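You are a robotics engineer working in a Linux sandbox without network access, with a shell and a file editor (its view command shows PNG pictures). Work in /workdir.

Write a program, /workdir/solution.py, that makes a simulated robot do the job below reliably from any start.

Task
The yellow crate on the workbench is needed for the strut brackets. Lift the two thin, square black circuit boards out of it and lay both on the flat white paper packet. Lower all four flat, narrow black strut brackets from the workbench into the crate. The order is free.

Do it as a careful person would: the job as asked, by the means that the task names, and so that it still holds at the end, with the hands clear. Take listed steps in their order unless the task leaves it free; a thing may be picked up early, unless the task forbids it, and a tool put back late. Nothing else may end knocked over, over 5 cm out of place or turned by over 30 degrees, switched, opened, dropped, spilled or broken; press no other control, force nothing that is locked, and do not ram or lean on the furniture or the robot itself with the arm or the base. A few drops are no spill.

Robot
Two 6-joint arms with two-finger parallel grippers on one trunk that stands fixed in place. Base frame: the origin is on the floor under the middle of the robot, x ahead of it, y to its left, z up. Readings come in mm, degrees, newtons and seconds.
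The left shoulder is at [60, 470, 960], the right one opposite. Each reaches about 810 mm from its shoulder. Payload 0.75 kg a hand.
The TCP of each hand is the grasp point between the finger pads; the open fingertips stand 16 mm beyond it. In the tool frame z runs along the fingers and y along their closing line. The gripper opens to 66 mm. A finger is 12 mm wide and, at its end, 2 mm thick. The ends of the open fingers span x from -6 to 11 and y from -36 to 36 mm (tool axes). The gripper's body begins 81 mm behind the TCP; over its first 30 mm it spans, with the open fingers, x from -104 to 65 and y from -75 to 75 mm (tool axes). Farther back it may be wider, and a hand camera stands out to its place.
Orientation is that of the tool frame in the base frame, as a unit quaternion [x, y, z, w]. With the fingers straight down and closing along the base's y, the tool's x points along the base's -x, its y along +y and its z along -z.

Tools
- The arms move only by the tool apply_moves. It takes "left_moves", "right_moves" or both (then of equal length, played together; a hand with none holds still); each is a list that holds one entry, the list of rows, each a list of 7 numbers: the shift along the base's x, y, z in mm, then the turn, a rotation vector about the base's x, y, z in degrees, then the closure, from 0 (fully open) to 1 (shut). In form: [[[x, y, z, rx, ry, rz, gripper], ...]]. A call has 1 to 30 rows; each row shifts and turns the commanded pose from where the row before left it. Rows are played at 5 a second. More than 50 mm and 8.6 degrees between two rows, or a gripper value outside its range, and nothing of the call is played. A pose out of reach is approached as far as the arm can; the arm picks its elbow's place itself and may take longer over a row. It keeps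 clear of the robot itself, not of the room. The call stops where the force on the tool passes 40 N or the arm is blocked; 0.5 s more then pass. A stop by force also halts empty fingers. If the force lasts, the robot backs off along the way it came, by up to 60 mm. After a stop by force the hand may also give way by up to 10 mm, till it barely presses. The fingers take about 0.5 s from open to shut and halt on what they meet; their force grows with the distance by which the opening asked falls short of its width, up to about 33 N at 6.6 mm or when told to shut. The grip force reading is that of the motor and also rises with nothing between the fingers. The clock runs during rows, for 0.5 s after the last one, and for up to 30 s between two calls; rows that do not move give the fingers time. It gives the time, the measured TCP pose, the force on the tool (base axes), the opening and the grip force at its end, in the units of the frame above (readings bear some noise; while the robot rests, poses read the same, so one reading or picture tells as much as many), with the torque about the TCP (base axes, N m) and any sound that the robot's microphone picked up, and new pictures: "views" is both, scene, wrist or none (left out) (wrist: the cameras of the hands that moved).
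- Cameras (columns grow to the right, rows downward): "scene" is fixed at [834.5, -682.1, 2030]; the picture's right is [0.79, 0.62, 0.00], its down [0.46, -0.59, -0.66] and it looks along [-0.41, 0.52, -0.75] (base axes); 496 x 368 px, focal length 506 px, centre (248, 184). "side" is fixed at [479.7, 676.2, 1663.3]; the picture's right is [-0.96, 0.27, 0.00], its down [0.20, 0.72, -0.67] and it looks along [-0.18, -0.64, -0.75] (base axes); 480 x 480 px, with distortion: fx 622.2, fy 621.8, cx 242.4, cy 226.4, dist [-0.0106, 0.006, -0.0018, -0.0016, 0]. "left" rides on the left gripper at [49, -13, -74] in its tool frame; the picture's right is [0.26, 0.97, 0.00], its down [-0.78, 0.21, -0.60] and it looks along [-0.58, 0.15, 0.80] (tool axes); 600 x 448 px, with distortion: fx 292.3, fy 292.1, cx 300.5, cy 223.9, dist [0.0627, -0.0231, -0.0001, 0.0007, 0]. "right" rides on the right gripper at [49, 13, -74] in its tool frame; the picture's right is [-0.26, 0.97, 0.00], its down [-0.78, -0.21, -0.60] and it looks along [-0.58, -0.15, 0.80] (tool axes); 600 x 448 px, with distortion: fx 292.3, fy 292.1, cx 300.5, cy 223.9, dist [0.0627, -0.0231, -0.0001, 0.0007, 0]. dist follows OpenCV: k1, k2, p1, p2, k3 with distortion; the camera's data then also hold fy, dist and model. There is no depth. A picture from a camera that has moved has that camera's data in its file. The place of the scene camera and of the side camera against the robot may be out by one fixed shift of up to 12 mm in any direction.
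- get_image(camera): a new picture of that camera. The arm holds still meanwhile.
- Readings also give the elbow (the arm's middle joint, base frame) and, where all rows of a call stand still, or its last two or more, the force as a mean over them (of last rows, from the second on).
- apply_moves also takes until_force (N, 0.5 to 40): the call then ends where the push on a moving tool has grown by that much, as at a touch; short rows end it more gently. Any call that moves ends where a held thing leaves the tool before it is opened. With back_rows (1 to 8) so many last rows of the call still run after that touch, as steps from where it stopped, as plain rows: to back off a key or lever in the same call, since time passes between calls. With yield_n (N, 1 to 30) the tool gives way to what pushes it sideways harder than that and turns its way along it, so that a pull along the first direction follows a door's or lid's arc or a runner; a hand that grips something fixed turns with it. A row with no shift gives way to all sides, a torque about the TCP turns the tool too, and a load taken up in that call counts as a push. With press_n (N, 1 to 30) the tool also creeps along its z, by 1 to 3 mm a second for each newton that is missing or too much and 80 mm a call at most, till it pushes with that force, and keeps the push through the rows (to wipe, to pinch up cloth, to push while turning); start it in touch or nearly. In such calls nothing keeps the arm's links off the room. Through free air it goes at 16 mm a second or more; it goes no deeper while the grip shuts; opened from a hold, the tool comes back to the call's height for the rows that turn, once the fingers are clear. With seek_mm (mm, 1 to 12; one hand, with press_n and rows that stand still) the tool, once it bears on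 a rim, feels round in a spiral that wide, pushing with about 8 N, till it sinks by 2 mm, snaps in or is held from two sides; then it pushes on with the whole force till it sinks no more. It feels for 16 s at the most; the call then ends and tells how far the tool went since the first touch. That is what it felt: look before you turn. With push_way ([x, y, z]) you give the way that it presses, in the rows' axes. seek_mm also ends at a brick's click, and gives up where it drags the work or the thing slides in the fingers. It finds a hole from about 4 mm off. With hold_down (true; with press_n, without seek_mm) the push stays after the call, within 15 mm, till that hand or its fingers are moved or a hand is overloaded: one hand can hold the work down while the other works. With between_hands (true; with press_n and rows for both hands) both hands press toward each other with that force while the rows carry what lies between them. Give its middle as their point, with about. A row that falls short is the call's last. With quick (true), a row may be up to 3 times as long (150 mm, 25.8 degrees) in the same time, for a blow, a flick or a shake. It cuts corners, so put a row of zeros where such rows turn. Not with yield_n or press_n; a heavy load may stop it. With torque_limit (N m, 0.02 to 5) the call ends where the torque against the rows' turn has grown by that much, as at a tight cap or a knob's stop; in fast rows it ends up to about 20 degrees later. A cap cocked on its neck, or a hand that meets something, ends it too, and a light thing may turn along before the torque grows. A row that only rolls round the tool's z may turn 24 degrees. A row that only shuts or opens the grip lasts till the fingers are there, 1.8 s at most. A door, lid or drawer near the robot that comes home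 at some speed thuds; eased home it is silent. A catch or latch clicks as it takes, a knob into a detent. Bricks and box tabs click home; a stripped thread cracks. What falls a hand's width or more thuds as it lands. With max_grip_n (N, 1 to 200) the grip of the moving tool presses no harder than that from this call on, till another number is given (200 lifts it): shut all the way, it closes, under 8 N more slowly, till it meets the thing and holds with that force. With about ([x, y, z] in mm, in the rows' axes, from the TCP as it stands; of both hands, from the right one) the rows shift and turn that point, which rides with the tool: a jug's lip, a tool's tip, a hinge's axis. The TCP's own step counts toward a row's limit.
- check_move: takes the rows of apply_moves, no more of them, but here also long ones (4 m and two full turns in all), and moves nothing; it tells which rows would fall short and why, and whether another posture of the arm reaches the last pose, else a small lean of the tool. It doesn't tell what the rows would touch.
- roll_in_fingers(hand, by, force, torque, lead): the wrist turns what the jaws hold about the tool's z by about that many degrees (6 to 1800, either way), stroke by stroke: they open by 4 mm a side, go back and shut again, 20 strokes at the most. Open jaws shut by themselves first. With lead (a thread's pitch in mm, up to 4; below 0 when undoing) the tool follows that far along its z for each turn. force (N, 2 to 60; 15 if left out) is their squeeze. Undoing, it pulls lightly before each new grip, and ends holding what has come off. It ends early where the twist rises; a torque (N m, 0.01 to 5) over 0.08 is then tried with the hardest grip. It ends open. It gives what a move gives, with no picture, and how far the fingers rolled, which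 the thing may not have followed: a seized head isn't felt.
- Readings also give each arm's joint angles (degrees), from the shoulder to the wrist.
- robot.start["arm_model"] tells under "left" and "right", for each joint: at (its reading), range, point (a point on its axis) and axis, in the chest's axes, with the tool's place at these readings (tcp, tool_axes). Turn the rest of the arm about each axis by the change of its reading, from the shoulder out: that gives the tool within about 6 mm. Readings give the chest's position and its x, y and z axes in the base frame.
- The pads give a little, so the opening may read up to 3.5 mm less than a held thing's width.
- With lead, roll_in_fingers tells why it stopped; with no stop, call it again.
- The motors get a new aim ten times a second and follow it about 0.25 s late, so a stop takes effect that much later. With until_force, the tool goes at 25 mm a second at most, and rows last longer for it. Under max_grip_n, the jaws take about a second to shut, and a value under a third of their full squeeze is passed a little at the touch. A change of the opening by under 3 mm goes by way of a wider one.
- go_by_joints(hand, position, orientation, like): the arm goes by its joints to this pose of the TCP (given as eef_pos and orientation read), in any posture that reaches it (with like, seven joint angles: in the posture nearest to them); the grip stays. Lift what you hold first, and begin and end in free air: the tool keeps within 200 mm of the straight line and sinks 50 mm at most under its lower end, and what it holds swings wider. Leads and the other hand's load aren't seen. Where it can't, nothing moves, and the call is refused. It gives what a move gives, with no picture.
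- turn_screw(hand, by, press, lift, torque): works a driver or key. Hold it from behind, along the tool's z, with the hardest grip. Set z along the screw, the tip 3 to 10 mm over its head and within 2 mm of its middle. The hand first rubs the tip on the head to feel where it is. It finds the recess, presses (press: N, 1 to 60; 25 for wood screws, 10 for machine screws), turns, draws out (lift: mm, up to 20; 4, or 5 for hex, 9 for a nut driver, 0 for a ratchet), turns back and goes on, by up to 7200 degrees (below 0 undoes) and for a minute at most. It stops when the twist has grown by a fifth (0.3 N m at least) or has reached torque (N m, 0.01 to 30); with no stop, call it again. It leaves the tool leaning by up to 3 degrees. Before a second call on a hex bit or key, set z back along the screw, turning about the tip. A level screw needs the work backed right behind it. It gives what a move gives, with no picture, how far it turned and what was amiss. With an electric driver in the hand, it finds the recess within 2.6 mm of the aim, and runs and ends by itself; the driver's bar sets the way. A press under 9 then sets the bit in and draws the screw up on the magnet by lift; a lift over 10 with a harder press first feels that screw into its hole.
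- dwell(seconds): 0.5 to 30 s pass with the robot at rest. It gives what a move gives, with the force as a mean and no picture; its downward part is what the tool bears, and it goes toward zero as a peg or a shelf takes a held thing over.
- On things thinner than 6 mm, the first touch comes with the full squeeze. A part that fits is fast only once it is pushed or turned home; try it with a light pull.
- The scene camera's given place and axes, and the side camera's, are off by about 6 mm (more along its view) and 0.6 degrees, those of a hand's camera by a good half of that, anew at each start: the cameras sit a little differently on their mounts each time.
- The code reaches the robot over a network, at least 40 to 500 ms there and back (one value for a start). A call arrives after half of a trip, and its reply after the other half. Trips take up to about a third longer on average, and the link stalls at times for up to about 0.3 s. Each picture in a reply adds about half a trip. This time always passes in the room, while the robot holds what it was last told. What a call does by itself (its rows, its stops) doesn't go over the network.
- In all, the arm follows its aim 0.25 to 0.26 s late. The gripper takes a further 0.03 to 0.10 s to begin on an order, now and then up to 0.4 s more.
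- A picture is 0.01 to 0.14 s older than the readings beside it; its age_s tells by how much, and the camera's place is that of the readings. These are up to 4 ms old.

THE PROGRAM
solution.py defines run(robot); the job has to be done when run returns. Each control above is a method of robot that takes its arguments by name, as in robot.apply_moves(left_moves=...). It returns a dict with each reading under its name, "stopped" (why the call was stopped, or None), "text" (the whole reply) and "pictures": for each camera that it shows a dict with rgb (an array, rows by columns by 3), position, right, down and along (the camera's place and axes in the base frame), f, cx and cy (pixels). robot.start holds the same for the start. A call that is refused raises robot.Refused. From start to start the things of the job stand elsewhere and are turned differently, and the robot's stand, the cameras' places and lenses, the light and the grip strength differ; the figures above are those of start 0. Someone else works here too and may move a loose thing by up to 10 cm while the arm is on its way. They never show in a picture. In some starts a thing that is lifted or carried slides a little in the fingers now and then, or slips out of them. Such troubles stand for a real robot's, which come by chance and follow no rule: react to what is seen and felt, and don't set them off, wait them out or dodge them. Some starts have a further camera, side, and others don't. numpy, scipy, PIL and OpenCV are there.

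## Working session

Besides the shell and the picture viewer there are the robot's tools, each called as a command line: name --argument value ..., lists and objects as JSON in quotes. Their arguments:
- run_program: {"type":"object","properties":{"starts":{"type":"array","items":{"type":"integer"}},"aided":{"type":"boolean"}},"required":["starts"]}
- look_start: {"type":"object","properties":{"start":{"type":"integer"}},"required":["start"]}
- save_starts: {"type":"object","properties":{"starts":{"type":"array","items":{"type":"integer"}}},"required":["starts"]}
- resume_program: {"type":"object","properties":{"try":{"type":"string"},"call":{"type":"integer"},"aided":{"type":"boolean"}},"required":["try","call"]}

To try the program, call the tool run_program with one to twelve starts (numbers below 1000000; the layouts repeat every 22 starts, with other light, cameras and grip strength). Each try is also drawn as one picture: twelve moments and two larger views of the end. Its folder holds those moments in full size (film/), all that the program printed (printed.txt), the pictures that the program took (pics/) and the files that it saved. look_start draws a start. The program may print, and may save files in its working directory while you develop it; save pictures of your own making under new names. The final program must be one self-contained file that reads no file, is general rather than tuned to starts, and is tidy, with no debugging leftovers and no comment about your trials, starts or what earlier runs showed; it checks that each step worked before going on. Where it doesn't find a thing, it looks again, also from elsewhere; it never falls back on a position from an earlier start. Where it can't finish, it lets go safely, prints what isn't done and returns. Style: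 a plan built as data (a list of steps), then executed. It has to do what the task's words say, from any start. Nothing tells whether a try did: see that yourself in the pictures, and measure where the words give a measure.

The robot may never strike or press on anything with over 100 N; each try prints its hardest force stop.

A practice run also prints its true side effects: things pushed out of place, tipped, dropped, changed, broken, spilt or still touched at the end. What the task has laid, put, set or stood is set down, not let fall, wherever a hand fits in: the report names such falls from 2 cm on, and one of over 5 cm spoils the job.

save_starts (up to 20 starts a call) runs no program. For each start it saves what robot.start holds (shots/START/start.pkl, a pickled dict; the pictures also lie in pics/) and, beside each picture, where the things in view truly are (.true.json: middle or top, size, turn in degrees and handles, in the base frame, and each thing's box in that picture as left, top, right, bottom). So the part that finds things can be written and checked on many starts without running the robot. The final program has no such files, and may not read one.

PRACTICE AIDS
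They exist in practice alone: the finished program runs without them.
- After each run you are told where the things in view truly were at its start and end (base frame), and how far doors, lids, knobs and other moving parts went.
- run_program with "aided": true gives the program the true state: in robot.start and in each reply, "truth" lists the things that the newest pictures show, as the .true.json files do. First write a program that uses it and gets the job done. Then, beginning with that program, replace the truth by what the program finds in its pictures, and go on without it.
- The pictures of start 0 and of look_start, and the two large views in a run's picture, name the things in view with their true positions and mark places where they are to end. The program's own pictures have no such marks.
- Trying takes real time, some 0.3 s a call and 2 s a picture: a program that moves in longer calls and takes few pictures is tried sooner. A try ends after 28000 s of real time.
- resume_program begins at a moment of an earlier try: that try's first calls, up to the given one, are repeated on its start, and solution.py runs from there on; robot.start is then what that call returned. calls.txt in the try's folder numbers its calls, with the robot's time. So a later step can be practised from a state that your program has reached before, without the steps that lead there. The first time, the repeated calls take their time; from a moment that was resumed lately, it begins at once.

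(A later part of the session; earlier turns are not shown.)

```bash
cd /workdir && cat src/b_vision.py
```

```text
# ------------------------------------------------------------------------------------ vision

# Colour weights that are higher on a thing than on what surrounds it.
DARKER, GREYER, YELLOWER, BLUER = (-0.5, -0.5, 0), (-0.5, -0.5, 1), (0, 1, -1.6), (-1, 0, 1)
WOOD_BLUENESS = 0.73     # blue over green on the bench, for a camera without a tint


class Match(NamedTuple):
    place: np.ndarray
    quality: float       # 1 where all of the thing and its border that is in view looks as it should
    in_view: float       # the share of the thing, or of its border if less, that is in view


class View:
    """One picture, the place of its camera, and what each pixel looks like."""

    def __init__(self, picture, tint=None):
        self.rgb = picture["rgb"].astype(np.float32)
        self.eye = np.array(picture["position"], float)
        self.axes = Rotation.from_matrix(
            np.array([picture["right"], picture["down"], picture["along"]]).T).as_matrix()
        self.focal = np.array([picture["f"], picture.get("fy", picture["f"])])
        self.centre = np.array([picture["cx"], picture["cy"]])
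        self.lens = picture.get("dist", np.zeros(5))
        self.free = np.ones(self.rgb.shape[:2], np.float32)

        red, green, blue = cv2.split(cv2.GaussianBlur(self.rgb, (0, 0), 0.7) + 2)
        blueness = blue / green
        wooden = (blueness > 0.62) & (blue < 0.8 * red) & (green > 0.68 * red) & (green > 70)
        self.level, warmth = ((np.median(green[wooden]), np.median((red - blue)[wooden]))
                              if wooden.mean() > 0.02 else (200.0, 80.0))
        wooden &= red < 250
        self.tint = tint or (np.median(blueness[wooden]) / WOOD_BLUENESS if wooden.mean() > 0.02 else 1.0)
        blueness, light = blueness / self.tint, green / self.level
        self.yellow = (ramp(blueness, 0.64, 0.52) * ramp(green / red, 0.6, 0.68)
                       * ramp(light, 0.05, 0.1) * ramp(light, 1.0, 0.8))
        self.white = ramp(blue / red, 0.8, 0.9) * ramp(light, 0.45, 0.65)
        glossy = ramp((red - blue) / warmth, 0.6, 0.35) * ramp(light, 0.75, 0.55)
        self.dark = np.maximum(ramp(light, 0.56, 0.38), glossy) * (1 - self.yellow)
        self.wood = ramp(blue / red, 0.9, 0.8) * np.clip(1 - self.dark - self.yellow, 0, 1)
        self.grey = ramp(blueness, 0.62, 0.82)

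    def depth(self, points):
        return (points - self.eye) @ self.axes[:, 2]

    def project(self, points):
        local = (points - self.eye) @ self.axes
        flat = local[..., :2] / np.maximum(local[..., 2:], 3.0)
        x, y = flat[..., 0], flat[..., 1]
        k1, k2, p1, p2, k3 = self.lens
        r2 = np.minimum(x * x + y * y, 2.5)
        skew = np.stack([2 * p1 * x * y + p2 * (r2 + 2 * x * x),
                         2 * p2 * x * y + p1 * (r2 + 2 * y * y)], axis=-1)
        scale = 1 + r2 * (k1 + r2 * (k2 + r2 * k3))
        return (flat * scale[..., None] + np.clip(skew, -0.05, 0.05)) * self.focal + self.centre

    def silhouette(self, corners):
        return cv2.convexHull(np.clip(self.project(corners), -2e4, 2e4).round().astype(np.int32))

    def blank_out(self, corners):
        """Ignore the part of the picture that a convex body covers."""
        cv2.fillConvexPoly(self.free, self.silhouette(corners), 0.0)

    def behind_crate(self, points, crate):
        """Which points, in the crate or around it, its walls hide."""
        if not crate.known:
            return np.zeros(points.shape[:-1], bool)
        start = crate.to_local(points)
        ray = crate.to_local(self.eye) - start + 1e-9
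        at_rim = start + ray * ((CRATE.height - start[..., 2]) / ray[..., 2])[..., None]
        near = (np.r_[-CRATE.half - 3, -5] - start) / ray
        far = (np.r_[CRATE.half + 3, CRATE.height + 2] - start) / ray
        enter, leave = np.minimum(near, far).max(axis=-1), np.maximum(near, far).min(axis=-1)
        return np.where((np.abs(start[..., :2]) < CRATE_INSIDE).all(axis=-1),
                        (np.abs(at_rim[..., :2]) > CRATE_INSIDE - 1.5).any(axis=-1),
                        (enter < leave) & (leave > 0))

    def top_view(self, thing, points):
        """For points on a plane: do they look like a thing, like its surroundings, and are they
        in view at all? Other known things hide them."""
        world, pixels = thing.world, np.clip(self.project(points), -9, 9999).astype(np.float32)

        def sample(layer):
            return cv2.remap(layer, pixels, None, cv2.INTER_LINEAR)

        if thing is world.crate:
            return sample(self.yellow), 1 - sample(self.yellow), sample(self.free) * (self.depth(points) > 20)
        free = self.free.copy()
        for part in world.parts:
            corners = part.to_world(part.kind.corners)
            if part.known and part is not thing and self.depth(corners).min() > 20:
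                cv2.fillConvexPoly(free, self.silhouette(corners), 0.0)
        seen = sample(free) * (self.depth(points) > 20) * ~self.behind_crate(points, world.crate)
        if thing is world.packet:
            return sample(self.white), sample(self.wood), seen * (1 - sample(self.dark))
        in_crate = world.crate.known & (world.crate.margin(points) > 0)
        on_packet = world.packet.known & (world.packet.margin(points) > -10)
        around = np.maximum(sample(self.wood), sample(self.white) * on_packet)
        return (np.where(in_crate, sample(self.grey), sample(self.dark)),
                np.where(in_crate, 1 - sample(self.grey), around), seen)

    def stencils(self, kind, middle, yaw, size):
        """Weights for the inside of a thing and for a border round it, in the top view. The
        crate's floor is left out, for it shines and things lie on it."""
        def covered_by(corners):
            rays = (corners - UP * kind.height / 2) @ turn(UP * yaw).T + middle - self.eye
            shadow = self.eye + rays * ((middle[2] - self.eye[2]) / np.minimum(rays[:, 2:], -10))
            hull = cv2.convexHull((((shadow - middle)[:, :2] / kind.cell + size) * 16).astype(np.int32))
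            return cv2.fillConvexPoly(np.zeros((2 * size + 1,) * 2, np.uint8), hull, 255, cv2.LINE_AA, 4) >= 192

        inside = covered_by(kind.corners)
        gap = cv2.distanceTransform(np.uint8(~inside), cv2.DIST_L2, 3)
        border = ramp(gap, 0.0, 3.0) * ramp(gap, 7.0, 4.0)
        if kind is CRATE:
            inside &= ~(covered_by(at_heights(CRATE_OPENING, CRATE_FLOOR))
                        & covered_by(at_heights(CRATE_OPENING, kind.height)))
        return np.float32(inside / max(inside.sum(), 1)), border / max(border.sum(), 1)

    def search(self, thing, xy, radius, yaws, count=1, pull=0.0):
        """The best matches for a thing near a point. With pull, a match pays for its distance
        from that point and from the middle one of the yaws."""
        kind = thing.kind
        middle = np.r_[xy, BENCH_Z + (kind.height / 2 if kind is CRATE else 5.5)]
        size = int((np.linalg.norm(kind.half) + kind.height) / kind.cell) + 8
        reach = int(radius / kind.cell)
        steps = np.arange(-reach - size, reach + size + 1) * kind.cell
        points = np.dstack([grid(steps, steps), np.zeros((len(steps),) * 2)]) + middle
        like, around, seen = self.top_view(thing, points)
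        layers = [((2 * layer - 1) * seen).astype(np.float32) for layer in (like, around)]
        stencils = [self.stencils(kind, middle, yaw, size) for yaw in yaws]
        fits = np.array([sum(cv2.matchTemplate(layer, stencil, cv2.TM_CCORR)
                             for layer, stencil in zip(layers, pair)) for pair in stencils]) / 2
        places = points[size:-size, size:-size, :2]
        off_yaw = np.abs(wrap(np.asarray(yaws) - yaws[len(yaws) // 2], 180))
        scores = fits - pull * (np.linalg.norm(places - xy, axis=-1) + off_yaw[:, None, None])
        matches = []
        for _ in range(count):
            k, row, column = np.unravel_index(scores.argmax(), scores.shape)
            patch = np.s_[row:row + 2 * size + 1, column:column + 2 * size + 1]
            agreeing = np.array([(layer[patch] * stencil).sum() for layer, stencil in zip(layers, stencils[k])])
            in_view = np.array([(seen[patch] * stencil).sum() for stencil in stencils[k]])
            matches.append(Match(np.r_[places[row, column], yaws[k]],
                                 (agreeing / np.maximum(in_view, 0.02)).min(), in_view.min()))
            offsets = (places - places[row, column]) @ turn(UP * yaws[k])[:2, :2]
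            scores[:, (np.abs(offsets) < kind.half + 2).all(axis=-1)] = -9
        return matches

    def edge_pixels(self, points, directions, inward, contrast, reach):
        """Where the edges through these points really lie in the picture: which were found,
        their pixels, and their outward normals."""
        pixels = self.project(points)
        tangents = self.project(points + 1e-3 * directions) - pixels
        tangents /= np.linalg.norm(tangents, axis=1, keepdims=True) + 1e-12
        normals = tangents[:, ::-1] * [-1, 1]
        normals *= -np.sign(((self.project(points + 1e-3 * inward) - pixels) * normals)
                            .sum(axis=1, keepdims=True))
        steps = np.arange(-reach - 1.5, reach + 1.6, 0.5)
        probes = pixels[:, None] + normals[:, None] * steps[:, None]
        layer = cv2.GaussianBlur(self.rgb @ np.float32(contrast), (0, 0), 0.8)

        def sample(image, at):
            return map_coordinates(image, [at[..., 1], at[..., 0]], order=1)

        profile = sum(sample(layer, probes + k * tangents[:, None]) for k in (-1, 0, 1)) / 3
        free = sample(self.free, probes) > 0.99
        fall = (profile[:, :-4] - profile[:, 4:]) * (free[:, :-4] & free[:, 4:])
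        steps = steps[2:-2]
        peak = (fall * np.exp(-0.5 * (steps / reach) ** 2)).argmax(axis=1).clip(1, len(steps) - 2)
        before, top, after = (fall[np.arange(len(peak)), peak + k] for k in (-1, 0, 1))
        found = ((top > 0.04 * self.level) & (np.minimum(before, after) > 0)
                 & (top > np.maximum(before, after) - 1) & (self.depth(points) > 20))
        bend = np.minimum(before - 2 * top + after, -1e-3)
        offsets = steps[peak] + 0.5 * np.clip(0.5 * (before - after) / bend, -1, 1)
        return found, pixels + normals * offsets[:, None], normals

    def outline_of(self, thing, reach):
        """Points of a thing's silhouette in its own frame, with the pixels and normals found."""
        corners = thing.to_world(thing.kind.corners)
        drop = np.maximum(self.eye[2] - corners[:, 2:], 1.0)
        flat = ((corners[:, :2] - self.eye[:2]) / drop).astype(np.float32)
        hull = corners[cv2.convexHull(flat, returnPoints=False)[:, 0]]
        spacing = 4 * np.linalg.norm(corners.mean(axis=0) - self.eye) / self.focal[0]
        points = along_outline(hull, spacing)
        directions = np.roll(points, -1, axis=0) - np.roll(points, 1, axis=0)
        straight = np.linalg.norm(directions, axis=1) > 1.85 * spacing
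        crate = thing.world.crate
        if thing is not crate:
            straight &= ~self.behind_crate(points, crate)
        contrast = (YELLOWER if thing.kind is CRATE else BLUER if thing.kind is PACKET
                    else GREYER if thing.lies_on(crate) else DARKER)
        found, pixels, normals = self.edge_pixels(points, directions, corners.mean(axis=0) - points,
                                                  contrast, reach)
        found &= straight
        return thing.to_local(points[found]), pixels[found], normals[found]

    def misfit(self, points, pixels, normals):
        """By how many pixels the edges found lie off, and how that changes as the points move."""
        expected = self.project(points)
        slopes = [((self.project(points + 0.01 * axis) - expected) * normals).sum(axis=1) / 0.01
                  for axis in np.eye(3)]
        return ((pixels - expected) * normals).sum(axis=1), np.stack(slopes, axis=1)

    def eye_from_fingertips(self, opening):
        """With the view placed in the hand's frame: where the camera really sits, or None."""
        points, directions, inward = fingertip_edges(opening)
        normals = self.edge_pixels(points, directions, inward, DARKER, 2)[2]
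        shifts = np.stack(np.meshgrid(*[np.arange(-10, 10.1, 0.8)] * 3), axis=-1).reshape(-1, 3)
        pixels = self.project(points - shifts[:, None])
        light = cv2.GaussianBlur(self.rgb[..., 1], (0, 0), 1.0)
        outside, inside = (cv2.remap(light, (pixels + k * normals).astype(np.float32), None,
                                     cv2.INTER_LINEAR) for k in (2, -2))
        self.eye = self.eye + shifts[np.sqrt(np.maximum(outside - inside, 0)).sum(axis=1).argmax()]
        for reach in (4, 3, 2, 2):
            found, pixels, normals = self.edge_pixels(points, directions, inward, DARKER, reach)
            errors, slopes = self.misfit(points, pixels, normals)
            weights = found / (1 + errors ** 2)
            self.eye = self.eye - np.linalg.solve((slopes.T * weights) @ slopes + np.eye(3),
                                                  (slopes.T * weights) @ errors)
        agreement = (found & (np.abs(errors) < 1)).reshape(2, 3, -1).mean(axis=2)
        return self.eye if agreement[:, 0].min() > 0.5 and agreement.mean() > 0.62 else None


class World:
    """A Kalman estimate of the places of the things and of each arm's pose error.

    An arm's error is six joint offsets, an offset in height, and a small remainder (a shift
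    and a turn of the hand) that changes with the posture.
    """

    ARM_SPREAD = np.array([1.5, 1.5, 2, 3, 3, 3, 4, 1.5, 1.5, 1.2, 0.4, 0.4, 0.4])
    GOOD, POOR = 0.5, 0.25       # qualities of a match

    def __init__(self):
        kinds = [kind for kind in KINDS for _ in range(kind.count)]
        self.things = [Thing(self, kind, slice(3 * k, 3 * k + 3)) for k, kind in enumerate(kinds)]
        self.crate, self.packet, *self.parts = self.things
        first, size = 3 * len(kinds), len(self.ARM_SPREAD)
        self.arm_slots = {"left": slice(first, first + size),
                          "right": slice(first + size, first + 2 * size)}
        self.mean = np.zeros(first + 2 * size)
        self.spread = np.diag(np.r_[np.ones(first), self.ARM_SPREAD, self.ARM_SPREAD] ** 2)

    def all(self, kind):
        return [thing for thing in self.things if thing.kind is kind]

    def ground(self, xy):
        """The height of what a part would rest on there."""
        for thing, height in ((self.crate, CRATE_FLOOR), (self.packet, PACKET.height)):
            if thing.known and thing.margin(xy) > 0:
                return BENCH_Z + height
        return BENCH_Z

    def put(self, thing, place):
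        """Start a thing's estimate afresh; the parts that lie on it go along."""
        place = np.array(place, float)
        place[2] = thing.place[2] + wrap(place[2] - thing.place[2], thing.kind.symmetry)
        for part in self.parts if thing not in self.parts else []:
            if part.known and thing.margin(part.xy) > 0:
                self.put(part, carried(part.place, thing.place, place))
        self.mean[thing.slot] = place
        self.spread[thing.slot, :] = self.spread[:, thing.slot] = 0
        self.spread[thing.slot, thing.slot] = np.diag([20.0, 20.0, 10.0]) ** 2
        thing.known = True

    def trust_position(self, slot, effect):
        """Take in that an arm's errors, whatever they do to the turn, shift the hand but little."""
        block = self.spread[slot, slot]
        block -= block @ effect.T @ np.linalg.solve(
            effect @ block @ effect.T + np.diag([8.0, 8.0, 8.0]) ** 2, effect @ block)

    def let_drift(self, slot, travel):
        """Allow for nudged things, and for the part of an arm's error that follows its posture."""
        keep = np.ones(len(self.mean))
        remainder = slice(slot.stop - 6, slot.stop)
        keep[remainder] = np.exp(-(travel + 0.5) / 30)
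        noise = np.zeros(len(self.mean))
        noise[:3 * len(self.things)] = np.tile([1.5, 1.5, 1.0], len(self.things)) ** 2
        noise[remainder] = (1 - keep[remainder] ** 2) * self.ARM_SPREAD[-6:] ** 2
        self.mean *= keep
        self.spread = self.spread * np.outer(keep, keep) + np.diag(noise)

    def follow(self, view, thing):
        """Look for a thing at and near its known place. Forget the place if it is not there."""
        kind, place = thing.kind, thing.place
        if kind is CRATE and view.eye[2] < RIM_Z + 80:
            return None
        for _ in range(3):
            yaws = place[2] + np.arange(-4, 5) * 4.0 / kind.cell
            if kind is BRACKET:
                yaws = np.r_[yaws[::2] + 180, yaws, yaws[::2] + 180]
            match = view.search(thing, place[:2], 12 * kind.cell, yaws, pull=0.002)[0]
            step, place = np.linalg.norm(match.place[:2] - place[:2]), match.place
            if step < 8 * kind.cell or match.in_view < 0.5:
                break
        visible = match.in_view > (0.15 if thing.margin(view.eye) > -50 else 0.35)
        if visible and match.quality > self.GOOD:
            return match
        inside = (at_heights(along_outline(0.97 * kind.outline, 8), kind.height - 4) if kind is CRATE else
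                  at_heights(grid(*np.outer(kind.half, np.linspace(-0.8, 0.8, 9))).reshape(-1, 2), kind.height / 2))
        like, _, seen = view.top_view(thing, thing.to_world(inside)[None])
        if not thing.heaped and (((1 - like) * seen).mean() > 0.35 or visible and match.quality < self.POOR):
            thing.known = False
        return None

    def candidates(self, view, thing, xy, radius):
        """The places where a view shows a thing like this one that is not accounted for."""
        kind = thing.kind
        if kind is CRATE:
            steps = np.arange(-radius, radius, 5.0)
            points = np.dstack([grid(steps, steps) + xy, np.full((len(steps),) * 2, RIM_Z - 35)])
            like, _, seen = view.top_view(thing, points)
            xy = points[..., :2].reshape(-1, 2)[cv2.blur(like * seen, (25, 25)).argmax()]
            radius = 100
        yaws = np.arange(0, kind.symmetry, 7.5 if kind is BRACKET else 5.0)
        return [match.place for match in view.search(thing, xy, radius, yaws, kind.count + 2)
                if match.quality > kind.convincing and match.in_view > (0.5 if kind.count == 1 else 0.6)]

    def discover(self, view, kind, xy, radius, held=None):
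        """Look for the things of a kind whose places are not known; return those found."""
        missing = [thing for thing in self.all(kind) if not thing.known and thing is not held]
        found = []
        for place in self.candidates(view, missing[0], xy, radius)[:len(missing)] if missing else []:
            thing = min(missing, key=lambda thing: np.linalg.norm(thing.xy - place[:2]))
            self.put(thing, place)
            missing.remove(thing)
            found.append(thing)
        return found

    def observe(self, view, arm):
        """Bring the estimate up to date from a picture of an arm's hand camera."""
        tip, axes = arm.hand()
        ahead = (tip + axes[:, 2] * (BENCH_Z - tip[2]) / axes[2, 2])[:2]
        guesses = {}
        for kind in KINDS:
            lost = [thing for thing in (self.crate, self.packet) if not thing.known]
            for thing in self.all(kind):
                if thing.known and not any(under.margin(thing.xy) > 0 for under in lost):
                    match = self.follow(view, thing)
                    if match:
                        if np.linalg.norm(match.place - thing.place) > 12:
                            self.put(thing, match.place)
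                        guesses[thing] = match.place
            for thing in self.discover(view, kind, ahead, 90 + (tip[2] - BENCH_Z) * 0.7,
                                       arm.load and arm.load.thing):
                guesses[thing] = thing.place
        prior = self.mean.copy()
        for thing in self.things:
            thing.in_sight = thing in guesses
            if thing.in_sight and not thing.heaped:
                self.mean[thing.slot] += wrap(guesses[thing] - thing.place)
        self.fit_outlines(view, arm, prior, [thing for thing in guesses if not thing.heaped])

    def fit_outlines(self, view, arm, prior, things):
        """The Kalman update, iterated: lay the things' silhouettes onto the picture's edges."""
        known = np.linalg.inv(self.spread)
        information = known
        for reach in (12, 8, 5, 3, 3):
            outlines = [view.outline_of(thing, reach) for thing in things]
            for _ in range(2):
                information, pull = known.copy(), known @ (prior - self.mean)
                tip, effect = arm.hand()[0], arm.error_effect()
                for thing, (local, pixels, normals) in zip(things, outlines):
                    points = thing.to_world(local)
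                    errors, slopes = view.misfit(points, pixels, normals)
                    rows = np.zeros((len(points), len(self.mean)))
                    about_thing = np.cross(points - [*thing.xy, 0], slopes)[:, 2]
                    rows[:, thing.slot] = np.c_[slopes[:, :2], np.radians(about_thing)]
                    about_tip = np.radians(np.cross(points - tip, slopes))
                    rows[:, arm.slot] = -np.c_[slopes, about_tip] @ effect
                    weighted = rows.T / (1 + (4 * errors / reach) ** 2)
                    information += weighted @ rows
                    pull += weighted @ errors
                self.mean += np.linalg.solve(information, pull)
                arm.place_camera(view)
        self.spread = np.linalg.inv(information)
```

```bash
cd /workdir && cat src/c_arm.py
```

```text
# --------------------------------------------------------------------------------------- arm

class Load(NamedTuple):
    """A held part, with the middle of its underside and its axes in the hand's frame."""
    thing: Thing
    middle: np.ndarray
    axes: np.ndarray

    @property
    def corners(self):
        return self.thing.kind.corners @ self.axes.T + self.middle

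    def distance(self, points):
        local = (points - self.middle) @ self.axes
        return np.maximum((np.abs(local[..., :2]) - self.thing.kind.half).max(axis=-1), -local[..., 2])


class Arm:
    """One arm: its kinematics, its soft joints and its hand camera."""

    # A moving joint trails its command by about this much; the shoulder also sags.
    FRICTION = np.array([0.14, 1.1, 0.35, 0.1, 0.12, 0.1])
    SAG = np.array([0.0, -0.22, -0.3, 0.0, 0.05, 0.0])
    FULL_STRETCH = 6.0       # stay this far short of the straight arm

    def __init__(self, robot, side, world):
        self.robot, self.side, self.world = robot, side, world
        self.slot = world.arm_slots[side]
        start = robot.start
        model = start["arm_model"][side]
        real = [k for k, axis in enumerate(model["axis"]) if any(axis)]
        chest = np.array(start["chest position"])
        self.model_joints = np.array(model["at"])[real]
        self.limits = np.array(model["range"])[real]
        self.pivots = np.array(model["point"])[real] + chest
        self.spindles = np.array(model["axis"])[real]
        self.spindles /= np.linalg.norm(self.spindles, axis=1, keepdims=True)
        self.model_axes = Rotation.from_matrix(np.array(model["tool_axes"]).T).as_matrix()
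        self.model_tip = np.array(model["tcp"]) + chest + self.model_axes @ TIP
        self.shoulder, elbow, wrist = self.pivots[[1, 2, 4]]
        self.upper_arm = np.linalg.norm(elbow - self.shoulder)
        self.forearm = np.linalg.norm(wrist - elbow)
        self.hand_length = np.linalg.norm(self.model_tip - wrist)
        self.longest = self.upper_arm + self.forearm - self.FULL_STRETCH

        self.joints = self.model_joints
        self.read(start)
        self.friction, self.sag, self.lead = self.FRICTION.copy(), self.SAG.copy(), self.SAG.copy()
        self.command = self.tool_at(self.joints + self.lead)
        self.closure = max(1 - self.opening / FULL_OPENING, 0.0)
        self.load = None
        self.rest_pose = np.array([self.shoulder[0] + 240, self.shoulder[1], BENCH_Z + 240, 0, 0, 0])
        tip, axes = self.chain(self.joints)[:2]
        camera = View(start["pictures"][side])
        self.eye, self.eye_axes = (camera.eye - tip) @ axes, axes.T @ camera.axes
        self.eye_checked, self.tint = False, None
        self.joints_at_look = self.joints
        world.trust_position(self.slot, self.error_effect()[:3])

    # ---- kinematics

    def chain(self, joints):
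        """Fingertip, tool axes, Jacobian and joint places for joint angles."""
        turns = turn(self.spindles * (joints - self.model_joints)[:, None])
        rotation, shift, spindles, pivots = np.eye(3), np.zeros(3), [], []
        for spindle, pivot, step in zip(self.spindles, self.pivots, turns):
            spindles.append(rotation @ spindle)
            pivots.append(rotation @ pivot + shift)
            shift, rotation = shift + rotation @ (pivot - step @ pivot), rotation @ step
        tip, spindles, pivots = rotation @ self.model_tip + shift, np.array(spindles), np.array(pivots)
        jacobian = np.vstack([np.radians(np.cross(spindles, tip - pivots)).T, spindles.T])
        return tip, rotation @ self.model_axes, jacobian, pivots

    def tool_at(self, joints):
        tip, axes = self.chain(joints)[:2]
        return tip - axes @ TIP, axes

    def solve(self, tip, axes, joints):
        """Joint angles, near the given ones, for a fingertip place and tool axes."""
        weights, joints = np.array([1, 1, 1, 0.3, 0.3, 0.3]), joints.copy()
        for _ in range(60):
            at, turned, jacobian, _ = self.chain(joints)
            error = np.r_[tip - at, turn_of(axes @ turned.T)] * weights
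            jacobian = jacobian * weights[:, None]
            step = np.linalg.solve(jacobian.T @ jacobian + 1e-3 * np.eye(6), jacobian.T @ error)
            joints += step * min(1, 10 / (np.abs(step).max() + 1e-9))
            if np.abs(step).max() < 0.005:
                break
        return joints

    def hand(self):
        """Where the fingertips really are, and the tool's axes."""
        error = self.world.mean[self.slot]
        tip, axes = self.chain(self.joints + error[:6])[:2]
        return tip + UP * error[6] + error[7:10], turn(error[10:]) @ axes

    def error_effect(self):
        """How the hand shifts and turns with each part of the arm's error."""
        jacobian = self.chain(self.joints + self.world.mean[self.slot][:6])[2]
        return np.c_[jacobian, np.r_[UP, 0, 0, 0], np.eye(6)]

    def bearing(self, xy):
        offset = np.asarray(xy)[..., :2] - self.shoulder[:2]
        return np.degrees(np.arctan2(offset[..., 1], offset[..., 0]))

    @property
    def pose(self):
        tip, axes = self.hand()
        yaw, pitch, roll = Rotation.from_matrix(axes @ FINGERS_DOWN).as_euler("ZYX", degrees=True)
        return np.r_[tip, self.bearing(tip) + wrap(yaw - self.bearing(tip)), -pitch, roll]

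    def posture(self, poses):
        """For hand poses: the wrist's distance from the shoulder, and the bend of the wrist."""
        fingers = axes_of(poses)[..., 2]
        wrist = poses[..., :3] - self.hand_length * fingers
        span = wrist - self.shoulder
        stretch = np.linalg.norm(span, axis=-1)
        cosine = (self.forearm ** 2 + stretch ** 2 - self.upper_arm ** 2) / (2 * self.forearm * stretch)
        rise = np.arcsin(span[..., 2] / stretch) - np.arccos(np.clip(cosine, -1, 1))
        outward = (heading(self.bearing(wrist)) * fingers[..., :2]).sum(axis=-1)
        return stretch, np.degrees(np.arccos(np.cos(rise) * outward + np.sin(rise) * fingers[..., 2]))

    def strain(self, poses):
        """A cost that grows as hand poses near the arm's limits; over 10 they are out of reach."""
        stretch, bend = self.posture(poses)
        twist = np.abs(poses[..., 3] - self.bearing(poses))
        return sum(np.maximum(excess, 0) ** 2 for excess in (
            (stretch - self.longest + 35) / 20, (stretch - self.longest + 7) / 2,
            (bend - self.limits[4, 1] + 12) / 2, (twist - 145) / 4))

    def joints_for(self, pose, near):
        """The joint readings that put the hand at a pose, tilted outward if it must be."""
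        error = self.world.mean[self.slot]
        tip, axes = pose[:3], axes_of(pose)
        across = np.r_[heading(self.bearing(tip) - 90), 0]
        for _ in range(200):
            if np.linalg.norm(tip - self.hand_length * axes[:, 2] - self.shoulder) < self.longest + 1:
                break
            axes = turn(0.25 * across) @ axes
        else:
            raise Setback("a place is out of the arm's reach")
        joints = self.solve(tip - UP * error[6] - error[7:10], turn(-error[10:]) @ axes,
                            near + error[:6]) - error[:6]
        return np.clip(joints, self.limits[:, 0] + 2, self.limits[:, 1] - 2)

    # ---- motion

    def read(self, reply):
        self.axes = Rotation.from_quat(reply[self.side + "_orientation"]).as_matrix()
        self.tcp = np.array(reply[self.side + "_eef_pos"])
        near = np.delete(reply[self.side + "_joint angles"], 2)
        self.joints = self.solve(self.tcp + self.axes @ TIP, self.axes, near)
        self.opening = reply[self.side + "_opening"]

    def send(self, aims, rest=1, **options):
        """Play rows through commanded joint angles; raise if the robot cuts them short."""
        rows = []
        for aim in aims:
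            tcp, axes = self.tool_at(aim)
            step = np.r_[tcp - self.command[0], turn_of(axes @ self.command[1].T)]
            parts = int(max(np.linalg.norm(step[:3]) / 45, np.linalg.norm(step[3:]) / 8)) + 1
            rows += [[*(step / parts).tolist(), self.closure]] * parts
            self.command = tcp, axes
        rows += [[0.0] * 6 + [self.closure]] * rest
        for first in range(0, len(rows), 30):
            reply = self.robot.apply_moves(**{self.side + "_moves": [rows[first:first + 30]]},
                                           views="none", **options)
            self.read(reply)
            if reply["stopped"] or "out of reach" in reply["text"]:
                self.command, self.lead = (self.tcp, self.axes), np.zeros(6)
                raise Setback(reply["stopped"] or "a place is out of the arm's reach")
        if len(aims):
            self.lead = aims[-1] - self.joints

    def drive(self, path, in_free_air=True):
        """Go through joint angles. Each joint's command leads by the friction that it has to
        overcome; what the joints miss in free air improves that lead."""
        moved_from, direction, aims = self.joints.copy(), np.zeros(6), []
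        resting = np.r_[self.lead[0], self.sag[1], self.lead[2:]]
        for joints in path:
            moving = np.abs(joints - moved_from) > 0.08
            direction[moving] = np.sign(joints - moved_from)[moving]
            moved_from[moving] = joints[moving]
            aims.append(joints + np.where(direction, self.sag + direction * self.friction, resting))
        self.send(aims)
        if in_free_air:
            missed = np.clip(path[-1] - self.joints, -1, 1)
            self.sag += 0.65 * missed * np.abs(direction)
            self.friction = np.clip(self.friction + 0.2 * missed * direction, 0, 2 * self.FRICTION)

    def move(self, *poses, step=20.0, in_free_air=True):
        """Go along straight lines through hand poses."""
        path, here = [self.joints], self.pose
        for pose in poses:
            change = pose - here
            count = int(max(np.linalg.norm(change[:3]) / step, np.linalg.norm(change[3:]) / 6)) + 1
            for k in range(count):
                path.append(self.joints_for(here + change * (k + 1) / count, path[-1]))
            here = pose
        if poses:
            self.drive(path[1:], in_free_air)

    def settle(self, pose, height):
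        """Halt over a pose, with every joint but the shoulder where it will be in that pose."""
        for _ in range(5):
            goal = self.joints_for(pose, self.joints)
            effect, astray = self.chain(goal)[2], self.joints - goal
            shift, tilt = (effect @ (astray * [1, 0, 1, 1, 1, 1])).reshape(2, 3) @ turn(UP * pose[3])
            high_enough = abs(effect[2, 1] * astray[1] - height) < 4
            if high_enough and (np.abs([*shift, *tilt]) < [2.5, 1, 2.5, 0.35, 1.5, 2]).all():
                return
            goal[1] = self.joints[1] if high_enough else goal[1] + height / effect[2, 1]
            self.drive(np.linspace(self.joints, goal, 3)[1:])

    def touch_down(self, pose):
        """Lower the settled hand with the shoulder alone, which keeps it level, till it sinks no
        more. Return how high over the pose it touched; it is left pressing lightly."""
        aim = self.joints + self.lead
        landing = self.joints_for(pose, self.joints)[1] + self.sag[1] + self.friction[1]
        for nudge in range(6):
            before, start = self.pose[2], aim.copy()
            aim[1] = landing + 0.2 + 0.6 * nudge
            self.send(np.linspace(start, aim, 2 if nudge else 6)[1:])
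            if nudge and before - self.pose[2] < 0.8:
                return self.pose[2] - pose[2]
        raise Setback("the hand met nothing where it should touch")

    def ease(self):
        """Stop pressing."""
        self.send([self.joints + self.sag], rest=0)

    def set_opening(self, opening):
        self.closure = float(np.clip(1 - opening / FULL_OPENING, 0, 1))
        self.send([], rest=3)

    def grip(self, force):
        self.closure = 1.0
        self.send([], rest=6, max_grip_n=force)

    def holds(self, kind):
        return -7 < self.opening + 1 - kind.width < 5

    def take(self, thing):
        """Note that the closed fingers hold a part, which they have centred and lined up."""
        tip, axes = self.hand()
        yaw = self.pose[3] + wrap(thing.place[2] - self.pose[3] + 45, 360) // 90 * 90
        middle = (np.r_[thing.xy, thing.base] - tip) @ axes * [1, 0, 1]
        self.load = Load(thing, middle, axes.T @ turn(UP * yaw))
        thing.known = False

    def load_place(self):
        """The place (x, y, yaw) over which the held part is."""
        tip, axes = self.hand()
        along = axes @ self.load.axes[:, 0]
        return np.r_[(tip + axes @ self.load.middle)[:2], np.degrees(np.arctan2(along[1], along[0]))]

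    # ---- sight

    def place_camera(self, view):
        tip, axes = self.hand()
        view.eye, view.axes = tip + axes @ self.eye, axes @ self.eye_axes

    def blank_out_hand(self, view):
        """Hide the fingers and their load in a view that is placed in the hand's frame."""
        for side in (-1, 1):
            view.blank_out(finger_hull(side, self.opening, 1.5 if self.eye_checked else 6, 72))
        if self.load:
            slack = np.array([[x, y, 0] for x in (-10, 10) for y in (-4, 4)])
            view.blank_out((self.load.corners[:, None] + slack).reshape(-1, 3))

    def look(self):
        """Take a picture with the hand camera and update the world from it."""
        view = View(self.robot.get_image(camera=self.side)["pictures"][self.side], self.tint)
        view.eye, view.axes, self.tint = self.eye, self.eye_axes, view.tint
        if not self.eye_checked and not self.load:
            eye = view.eye_from_fingertips(self.opening)
            if eye is not None:
                self.eye, self.eye_checked = eye, True
            view.eye = self.eye
        self.blank_out_hand(view)
        self.world.let_drift(self.slot, np.linalg.norm(self.joints - self.joints_at_look))
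        self.joints_at_look = self.joints
        self.place_camera(view)
        self.world.observe(view, self)
        return view

    def blank_out_in(self, view):
        """Hide this arm in the view of a fixed camera."""
        tip, axes, _, pivots = self.chain(self.joints)
        cube = np.array([[x, y, z] for x in (-1, 1) for y in (-1, 1) for z in (-1, 1)])
        bodies = [finger_hull(side, self.opening, 12) @ axes.T + tip for side in (-1, 1)]
        bodies += [np.where(cube < 0, np.subtract(low, 12), np.add(high, 12)) @ axes.T + tip
                   for low, high in HAND_BOXES]
        bodies += [np.concatenate([pivots[a] + 40 * cube, pivots[b] + 40 * cube])
                   for a, b in ((1, 2), (2, 4), (4, 5))]
        for body in bodies:
            if view.depth(body).min() > 20:
                view.blank_out(body)
```

```bash
cd /workdir && cat src/d_plan.py
```

```text
# ---------------------------------------------------------------------------------- planning

TRAVEL_Z = RIM_Z + 25        # the fingertips' height between places
CARRY_Z = BENCH_Z + 38       # their height with a board, wherever the crate allows
FEASIBLE = 16.0              # the highest cost of a pose that is still gone to
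EASY_REACH = 596.0           # a crate farther from the shoulder leaves the hand no room in it
RELEASE = 7.0                # how far the jaws open to let a part go


@dataclass
class Aim:
    """A hand pose that belongs to a thing, and follows it as its estimate gets better."""
    anchor: Thing
    anchor_place: np.ndarray
    planned: np.ndarray
    opening: float
    cost: float

    @property
    def pose(self):
        x, y, yaw = carried(self.planned[[0, 1, 3]], self.anchor_place, self.anchor.place)
        return np.r_[x, y, self.planned[2], yaw, self.planned[4:]]

    @property
    def stale(self):
        return (not self.anchor.known or not self.anchor.world.crate.known
                or np.linalg.norm(self.anchor.place - self.anchor_place) > 10)


def minimise(cost, low, high):
    """Sample ever more narrowly round the best parameters so far; return them and their cost."""
    random = np.random.default_rng(0)
    best, spread = (low + high) / 2, (high - low) / 3
    for _ in range(7):
        trials = np.clip(best + random.normal(size=(90, len(best))) * spread, low, high)
        trials[0] = best
        costs = cost(trials)
        best, spread = trials[costs.argmin()], spread * 0.65
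    return best, costs.min()


class Planner:
    """Chooses hand poses that the arm reaches with ease and that keep clear of things."""

    def __init__(self, arm):
        self.arm, self.world = arm, arm.world

    def clearance(self, poses, opening, thing):
        """For hand poses: the gap between a thing and the hand or its load."""
        kind, load = thing.kind, self.arm.load
        points = at_heights(along_outline(kind.outline, 6), kind.height)
        if kind is CRATE:
            inside = along_outline(CRATE_OPENING, 6)
            points = np.r_[points, at_heights(inside, kind.height), at_heights(inside[::2], 35, 8)]
        local = (thing.to_world(points) - poses[:, None, :3]) @ axes_of(poses)
        gap = hand_distance(local, opening)
        return (np.minimum(gap, load.distance(local)) if load else gap).min(axis=1)

    def crowding(self, poses, opening, ignore=None):
        """A cost for hand poses that bring the hand or its load near the crate or a part."""
        cost = np.zeros(len(poses))
        for thing in (self.world.crate, *self.world.parts):
            near = thing.margin(poses).max() > (-130 if thing.kind is CRATE else -50)
            if near and thing.known and thing is not ignore:
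                toll = (np.maximum(6.5 - self.clearance(poses, opening, thing), 0) / 2) ** 2
                cost += 7 * np.tanh(toll / 20) if thing.heaped else toll
        return cost

    def aim_near(self, anchor, spot, yaw, freedom, opening, ground, judge=None, ignore=None):
        """The best pose in which the hand, or its load, touches the ground near a spot.
        Freedom tells how far it may stray: along and across the yaw, in yaw, and in roll."""
        yaw = self.arm.bearing(spot) + wrap(yaw - self.arm.bearing(spot))
        lowest = np.array([[x, y * opening / 2, 0] for x in (-4.8, 4.8) for y in (-1, 1)])
        lowest = np.r_[lowest, self.arm.load.corners] if self.arm.load else lowest

        def poses_of(trials):
            along, across, skew, roll, lean = trials.T
            xy = spot + along[:, None] * heading(yaw) + across[:, None] * heading(yaw + 90)
            poses = np.c_[xy, np.zeros(len(xy)), yaw + skew, lean, roll]
            poses[:, 2] = ground - (axes_of(poses)[:, 2] @ lowest.T).min(axis=1)
            return poses

        def cost(trials):
            poses = poses_of(trials)
            return (((trials[:, :4] / freedom) ** 2).sum(axis=1) + ((poses[:, 4] - 8) / 14) ** 2
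                    + ((poses[:, 3] - self.arm.bearing(spot)) / 100) ** 2 + self.arm.strain(poses)
                    + self.crowding(poses, opening, ignore) + (judge(poses) if judge else 0))

        best, least = minimise(cost, np.r_[np.negative(freedom), -14], np.r_[freedom, 36])
        return Aim(anchor, anchor.place.copy(), poses_of(best[None])[0], opening, least)

    def grasps(self, part):
        kind = part.kind
        freedom, step = ((9, 1.5, 8, 0.4), 90) if kind is BOARD else ((12, 2, 10, 6), 180)
        return [self.aim_near(part, part.xy, part.place[2] + quarter, freedom,
                              kind.width + 2 * kind.play, part.base, ignore=part)
                for quarter in range(0, 360, step)]

    def pokes(self, part):
        """Poses that put the shut fingertips on top of a part."""
        return [self.aim_near(part, part.xy, part.place[2] + half, (*(0.55 * part.kind.half), 90, 20), 0,
                              part.base + part.kind.top, ignore=part) for half in (0, 180)]

    def freeing_shift(self, part):
        """A short shift after which the hand has room to take a part."""
        crate, place = self.world.crate, part.place.copy()
        if crate.margin(place) > 0:
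            return crate.xy - place[:2]

        def cost(shift):
            part.place[:2] += shift
            blocked = crate.margin(part.to_world(part.kind.corners)).max() > 0
            least = np.inf if blocked else min(aim.cost for aim in self.grasps(part))
            part.place[:] = place
            return least

        return min(40 * heading(np.arange(0, 360, 45)), key=cost)

    def set_downs(self, target):
        """Poses that lay the held part on the packet or on the crate's floor, level if possible."""
        load, in_crate = self.arm.load, target.kind is CRATE
        slots = grid([-31, 31], [-17, 17] if in_crate else [0]).reshape(-1, 2)
        freedom = (14, 9, 45, 9) if in_crate else (20, 16, 45, 9)

        def judge(poses):
            axes = axes_of(poses)
            corners = poses[:, None, :3] + load.corners @ axes.transpose(0, 2, 1)
            tilt = np.degrees(np.arccos(np.clip(axes[:, 2] @ load.axes[:, 2], -1, 1)))
            overhang = np.maximum(11 - target.margin(corners).min(axis=1), 0)
            askew = np.sin(np.radians(poses[:, 3] - target.place[2])) ** 2
            return (tilt / 12) ** 2 + (3 * askew if in_crate else (overhang / 3) ** 2)

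        spots = target.to_world(at_heights(slots, 0))[:, :2]
        return [self.aim_near(target, spot, yaw, freedom, self.arm.opening + RELEASE,
                              self.world.ground(spot), judge)
                for spot in spots for yaw in target.place[2] + np.arange(0, 360, 90)
                if abs(wrap(yaw - self.arm.bearing(spot))) < 100]

    def put_backs(self, crate):
        """Poses that lay the held part down where it was taken from."""
        spot = self.arm.load.thing.xy
        return [self.aim_near(crate, spot, yaw, (20, 20, 45, 5), self.arm.opening + RELEASE,
                              self.world.ground(spot)) for yaw in range(0, 360, 90)]

    def nearer_side(self):
        """The direction from the crate's middle to its long wall on the arm's side."""
        crate = self.world.crate
        return np.sign(crate.to_local(self.arm.shoulder)[1]) * heading(crate.place[2] + 90)

    def wall_grips(self, crate):
        """Poses that straddle the rim of that wall."""
        spot = crate.xy + self.nearer_side() * (CRATE.half[1] - 1.5)
        return [self.aim_near(crate, spot, crate.place[2] + half, (35, 0.1, 0.1, 0.1), 26, RIM_Z - 14,
                              ignore=crate) for half in (0, 180)]

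    def helpful_slide(self):
        """A shift that brings the crate within easy reach, as far as the things beside it allow."""
        crate, shift = self.world.crate, np.zeros(2)
        beside = [thing.to_world(thing.kind.corners)[:, :2] for thing in self.world.things[1:]
                  if thing.known and crate.margin(thing.xy) < 0]
        while crate.known and np.linalg.norm(crate.xy + shift - self.arm.shoulder[:2]) > EASY_REACH:
            if np.linalg.norm(shift) > 90 or any(crate.margin(xy - shift).max() > -14 for xy in beside):
                break
            shift += 2 * self.nearer_side()
        return shift

    def way_up(self, pose, opening, ignore=None):
        """Poses from a low one up to the height of travel: straight up, unless the arm's reach
        makes the hand lean more and draw back."""
        changes = np.stack(np.meshgrid([0, 3, 6, 10, 15], [0, -3, 3], [0, 1.5, 3, 5]), axis=-1)
        back, aside, tilt = changes.reshape(-1, 3).T
        bearing, way = self.arm.bearing(pose), [pose]
        outward = heading(bearing - pose[3])
        while way[-1][2] < TRAVEL_Z - 1:
            rise = min(14, TRAVEL_Z - way[-1][2])
            shift = -back[:, None] * heading(bearing) + aside[:, None] * heading(bearing + 90)
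            poses = raised(way[-1], rise) + np.c_[shift * (len(way) > 1), 0 * tilt, 0 * tilt,
                                                  tilt[:, None] * outward]
            cost = (back / 12) ** 2 + (aside / 5) ** 2 + (tilt / 5) ** 2 + self.arm.strain(poses)
            way.append(poses[(cost + self.crowding(poses, opening, ignore)).argmin()])
        return way

    def low_way(self, start, end):
        """Poses from over one pose to over another: out of the crate straight across its long
        wall, then down as soon as the crate allows."""
        crate, way = self.world.crate, [start.copy()]
        if crate.margin(start) > 0:
            here, there = crate.to_local(start[:3]), crate.to_local(end[:3])
            here[1] = np.clip(there[1], -CRATE.half[1] - 35, CRATE.half[1] + 35)
            way = np.linspace(start, np.r_[crate.to_world(here), start[3:]], 6)
        way, heights = np.r_[way, np.linspace(way[-1], end, 16)[1:]], np.linspace(TRAVEL_Z, CARRY_Z, 12)
        for pose in way:
            column = raised(pose, heights[:, None] - pose[2])
            clear = np.cumprod(self.clearance(column, self.arm.opening, crate) > 13)
            pose[2] = heights[max(clear.sum() - 1, 0)]
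        way[:, 2] = [way[max(k - 1, 0):, 2].max() for k in range(len(way))]
        return way

    def lookout(self, xy, height, swing=0.0, past_load=False):
        """A pose from which the hand camera sees a point on the bench, steeply and past the
        fingers, or off to the side where a load does not hide it."""
        yaw, point = self.arm.bearing(xy) + swing, np.r_[xy, BENCH_Z]
        side = -np.sign(self.arm.eye[1])
        sight = [-0.1, 0.5 * side, 0.86] if past_load else [-0.31, 0.065 * side, 0.95]

        def poses_of(trials):
            level = np.ones(len(trials))
            return np.c_[xy + trials[:, :2], level * (BENCH_Z + height), level * yaw, trials[:, 2], 0 * level]

        def cost(trials):
            poses = poses_of(trials)
            axes = axes_of(poses)
            ray = point - poses[:, :3] - axes @ self.arm.eye
            ray /= np.linalg.norm(ray, axis=1, keepdims=True)
            astray = (ray[:, None] @ axes)[:, 0] - sight
            return (((astray / 0.07) ** 2).sum(axis=1) + ((ray[:, :2] / 0.3) ** 2).sum(axis=1)
                    + ((poses[:, 4] - 5) / 15) ** 2 + self.arm.strain(poses))

        best = minimise(cost, np.array([-250, -250, -5]), np.array([250, 250, 40]))[0]
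        return poses_of(best[None])[0]
```

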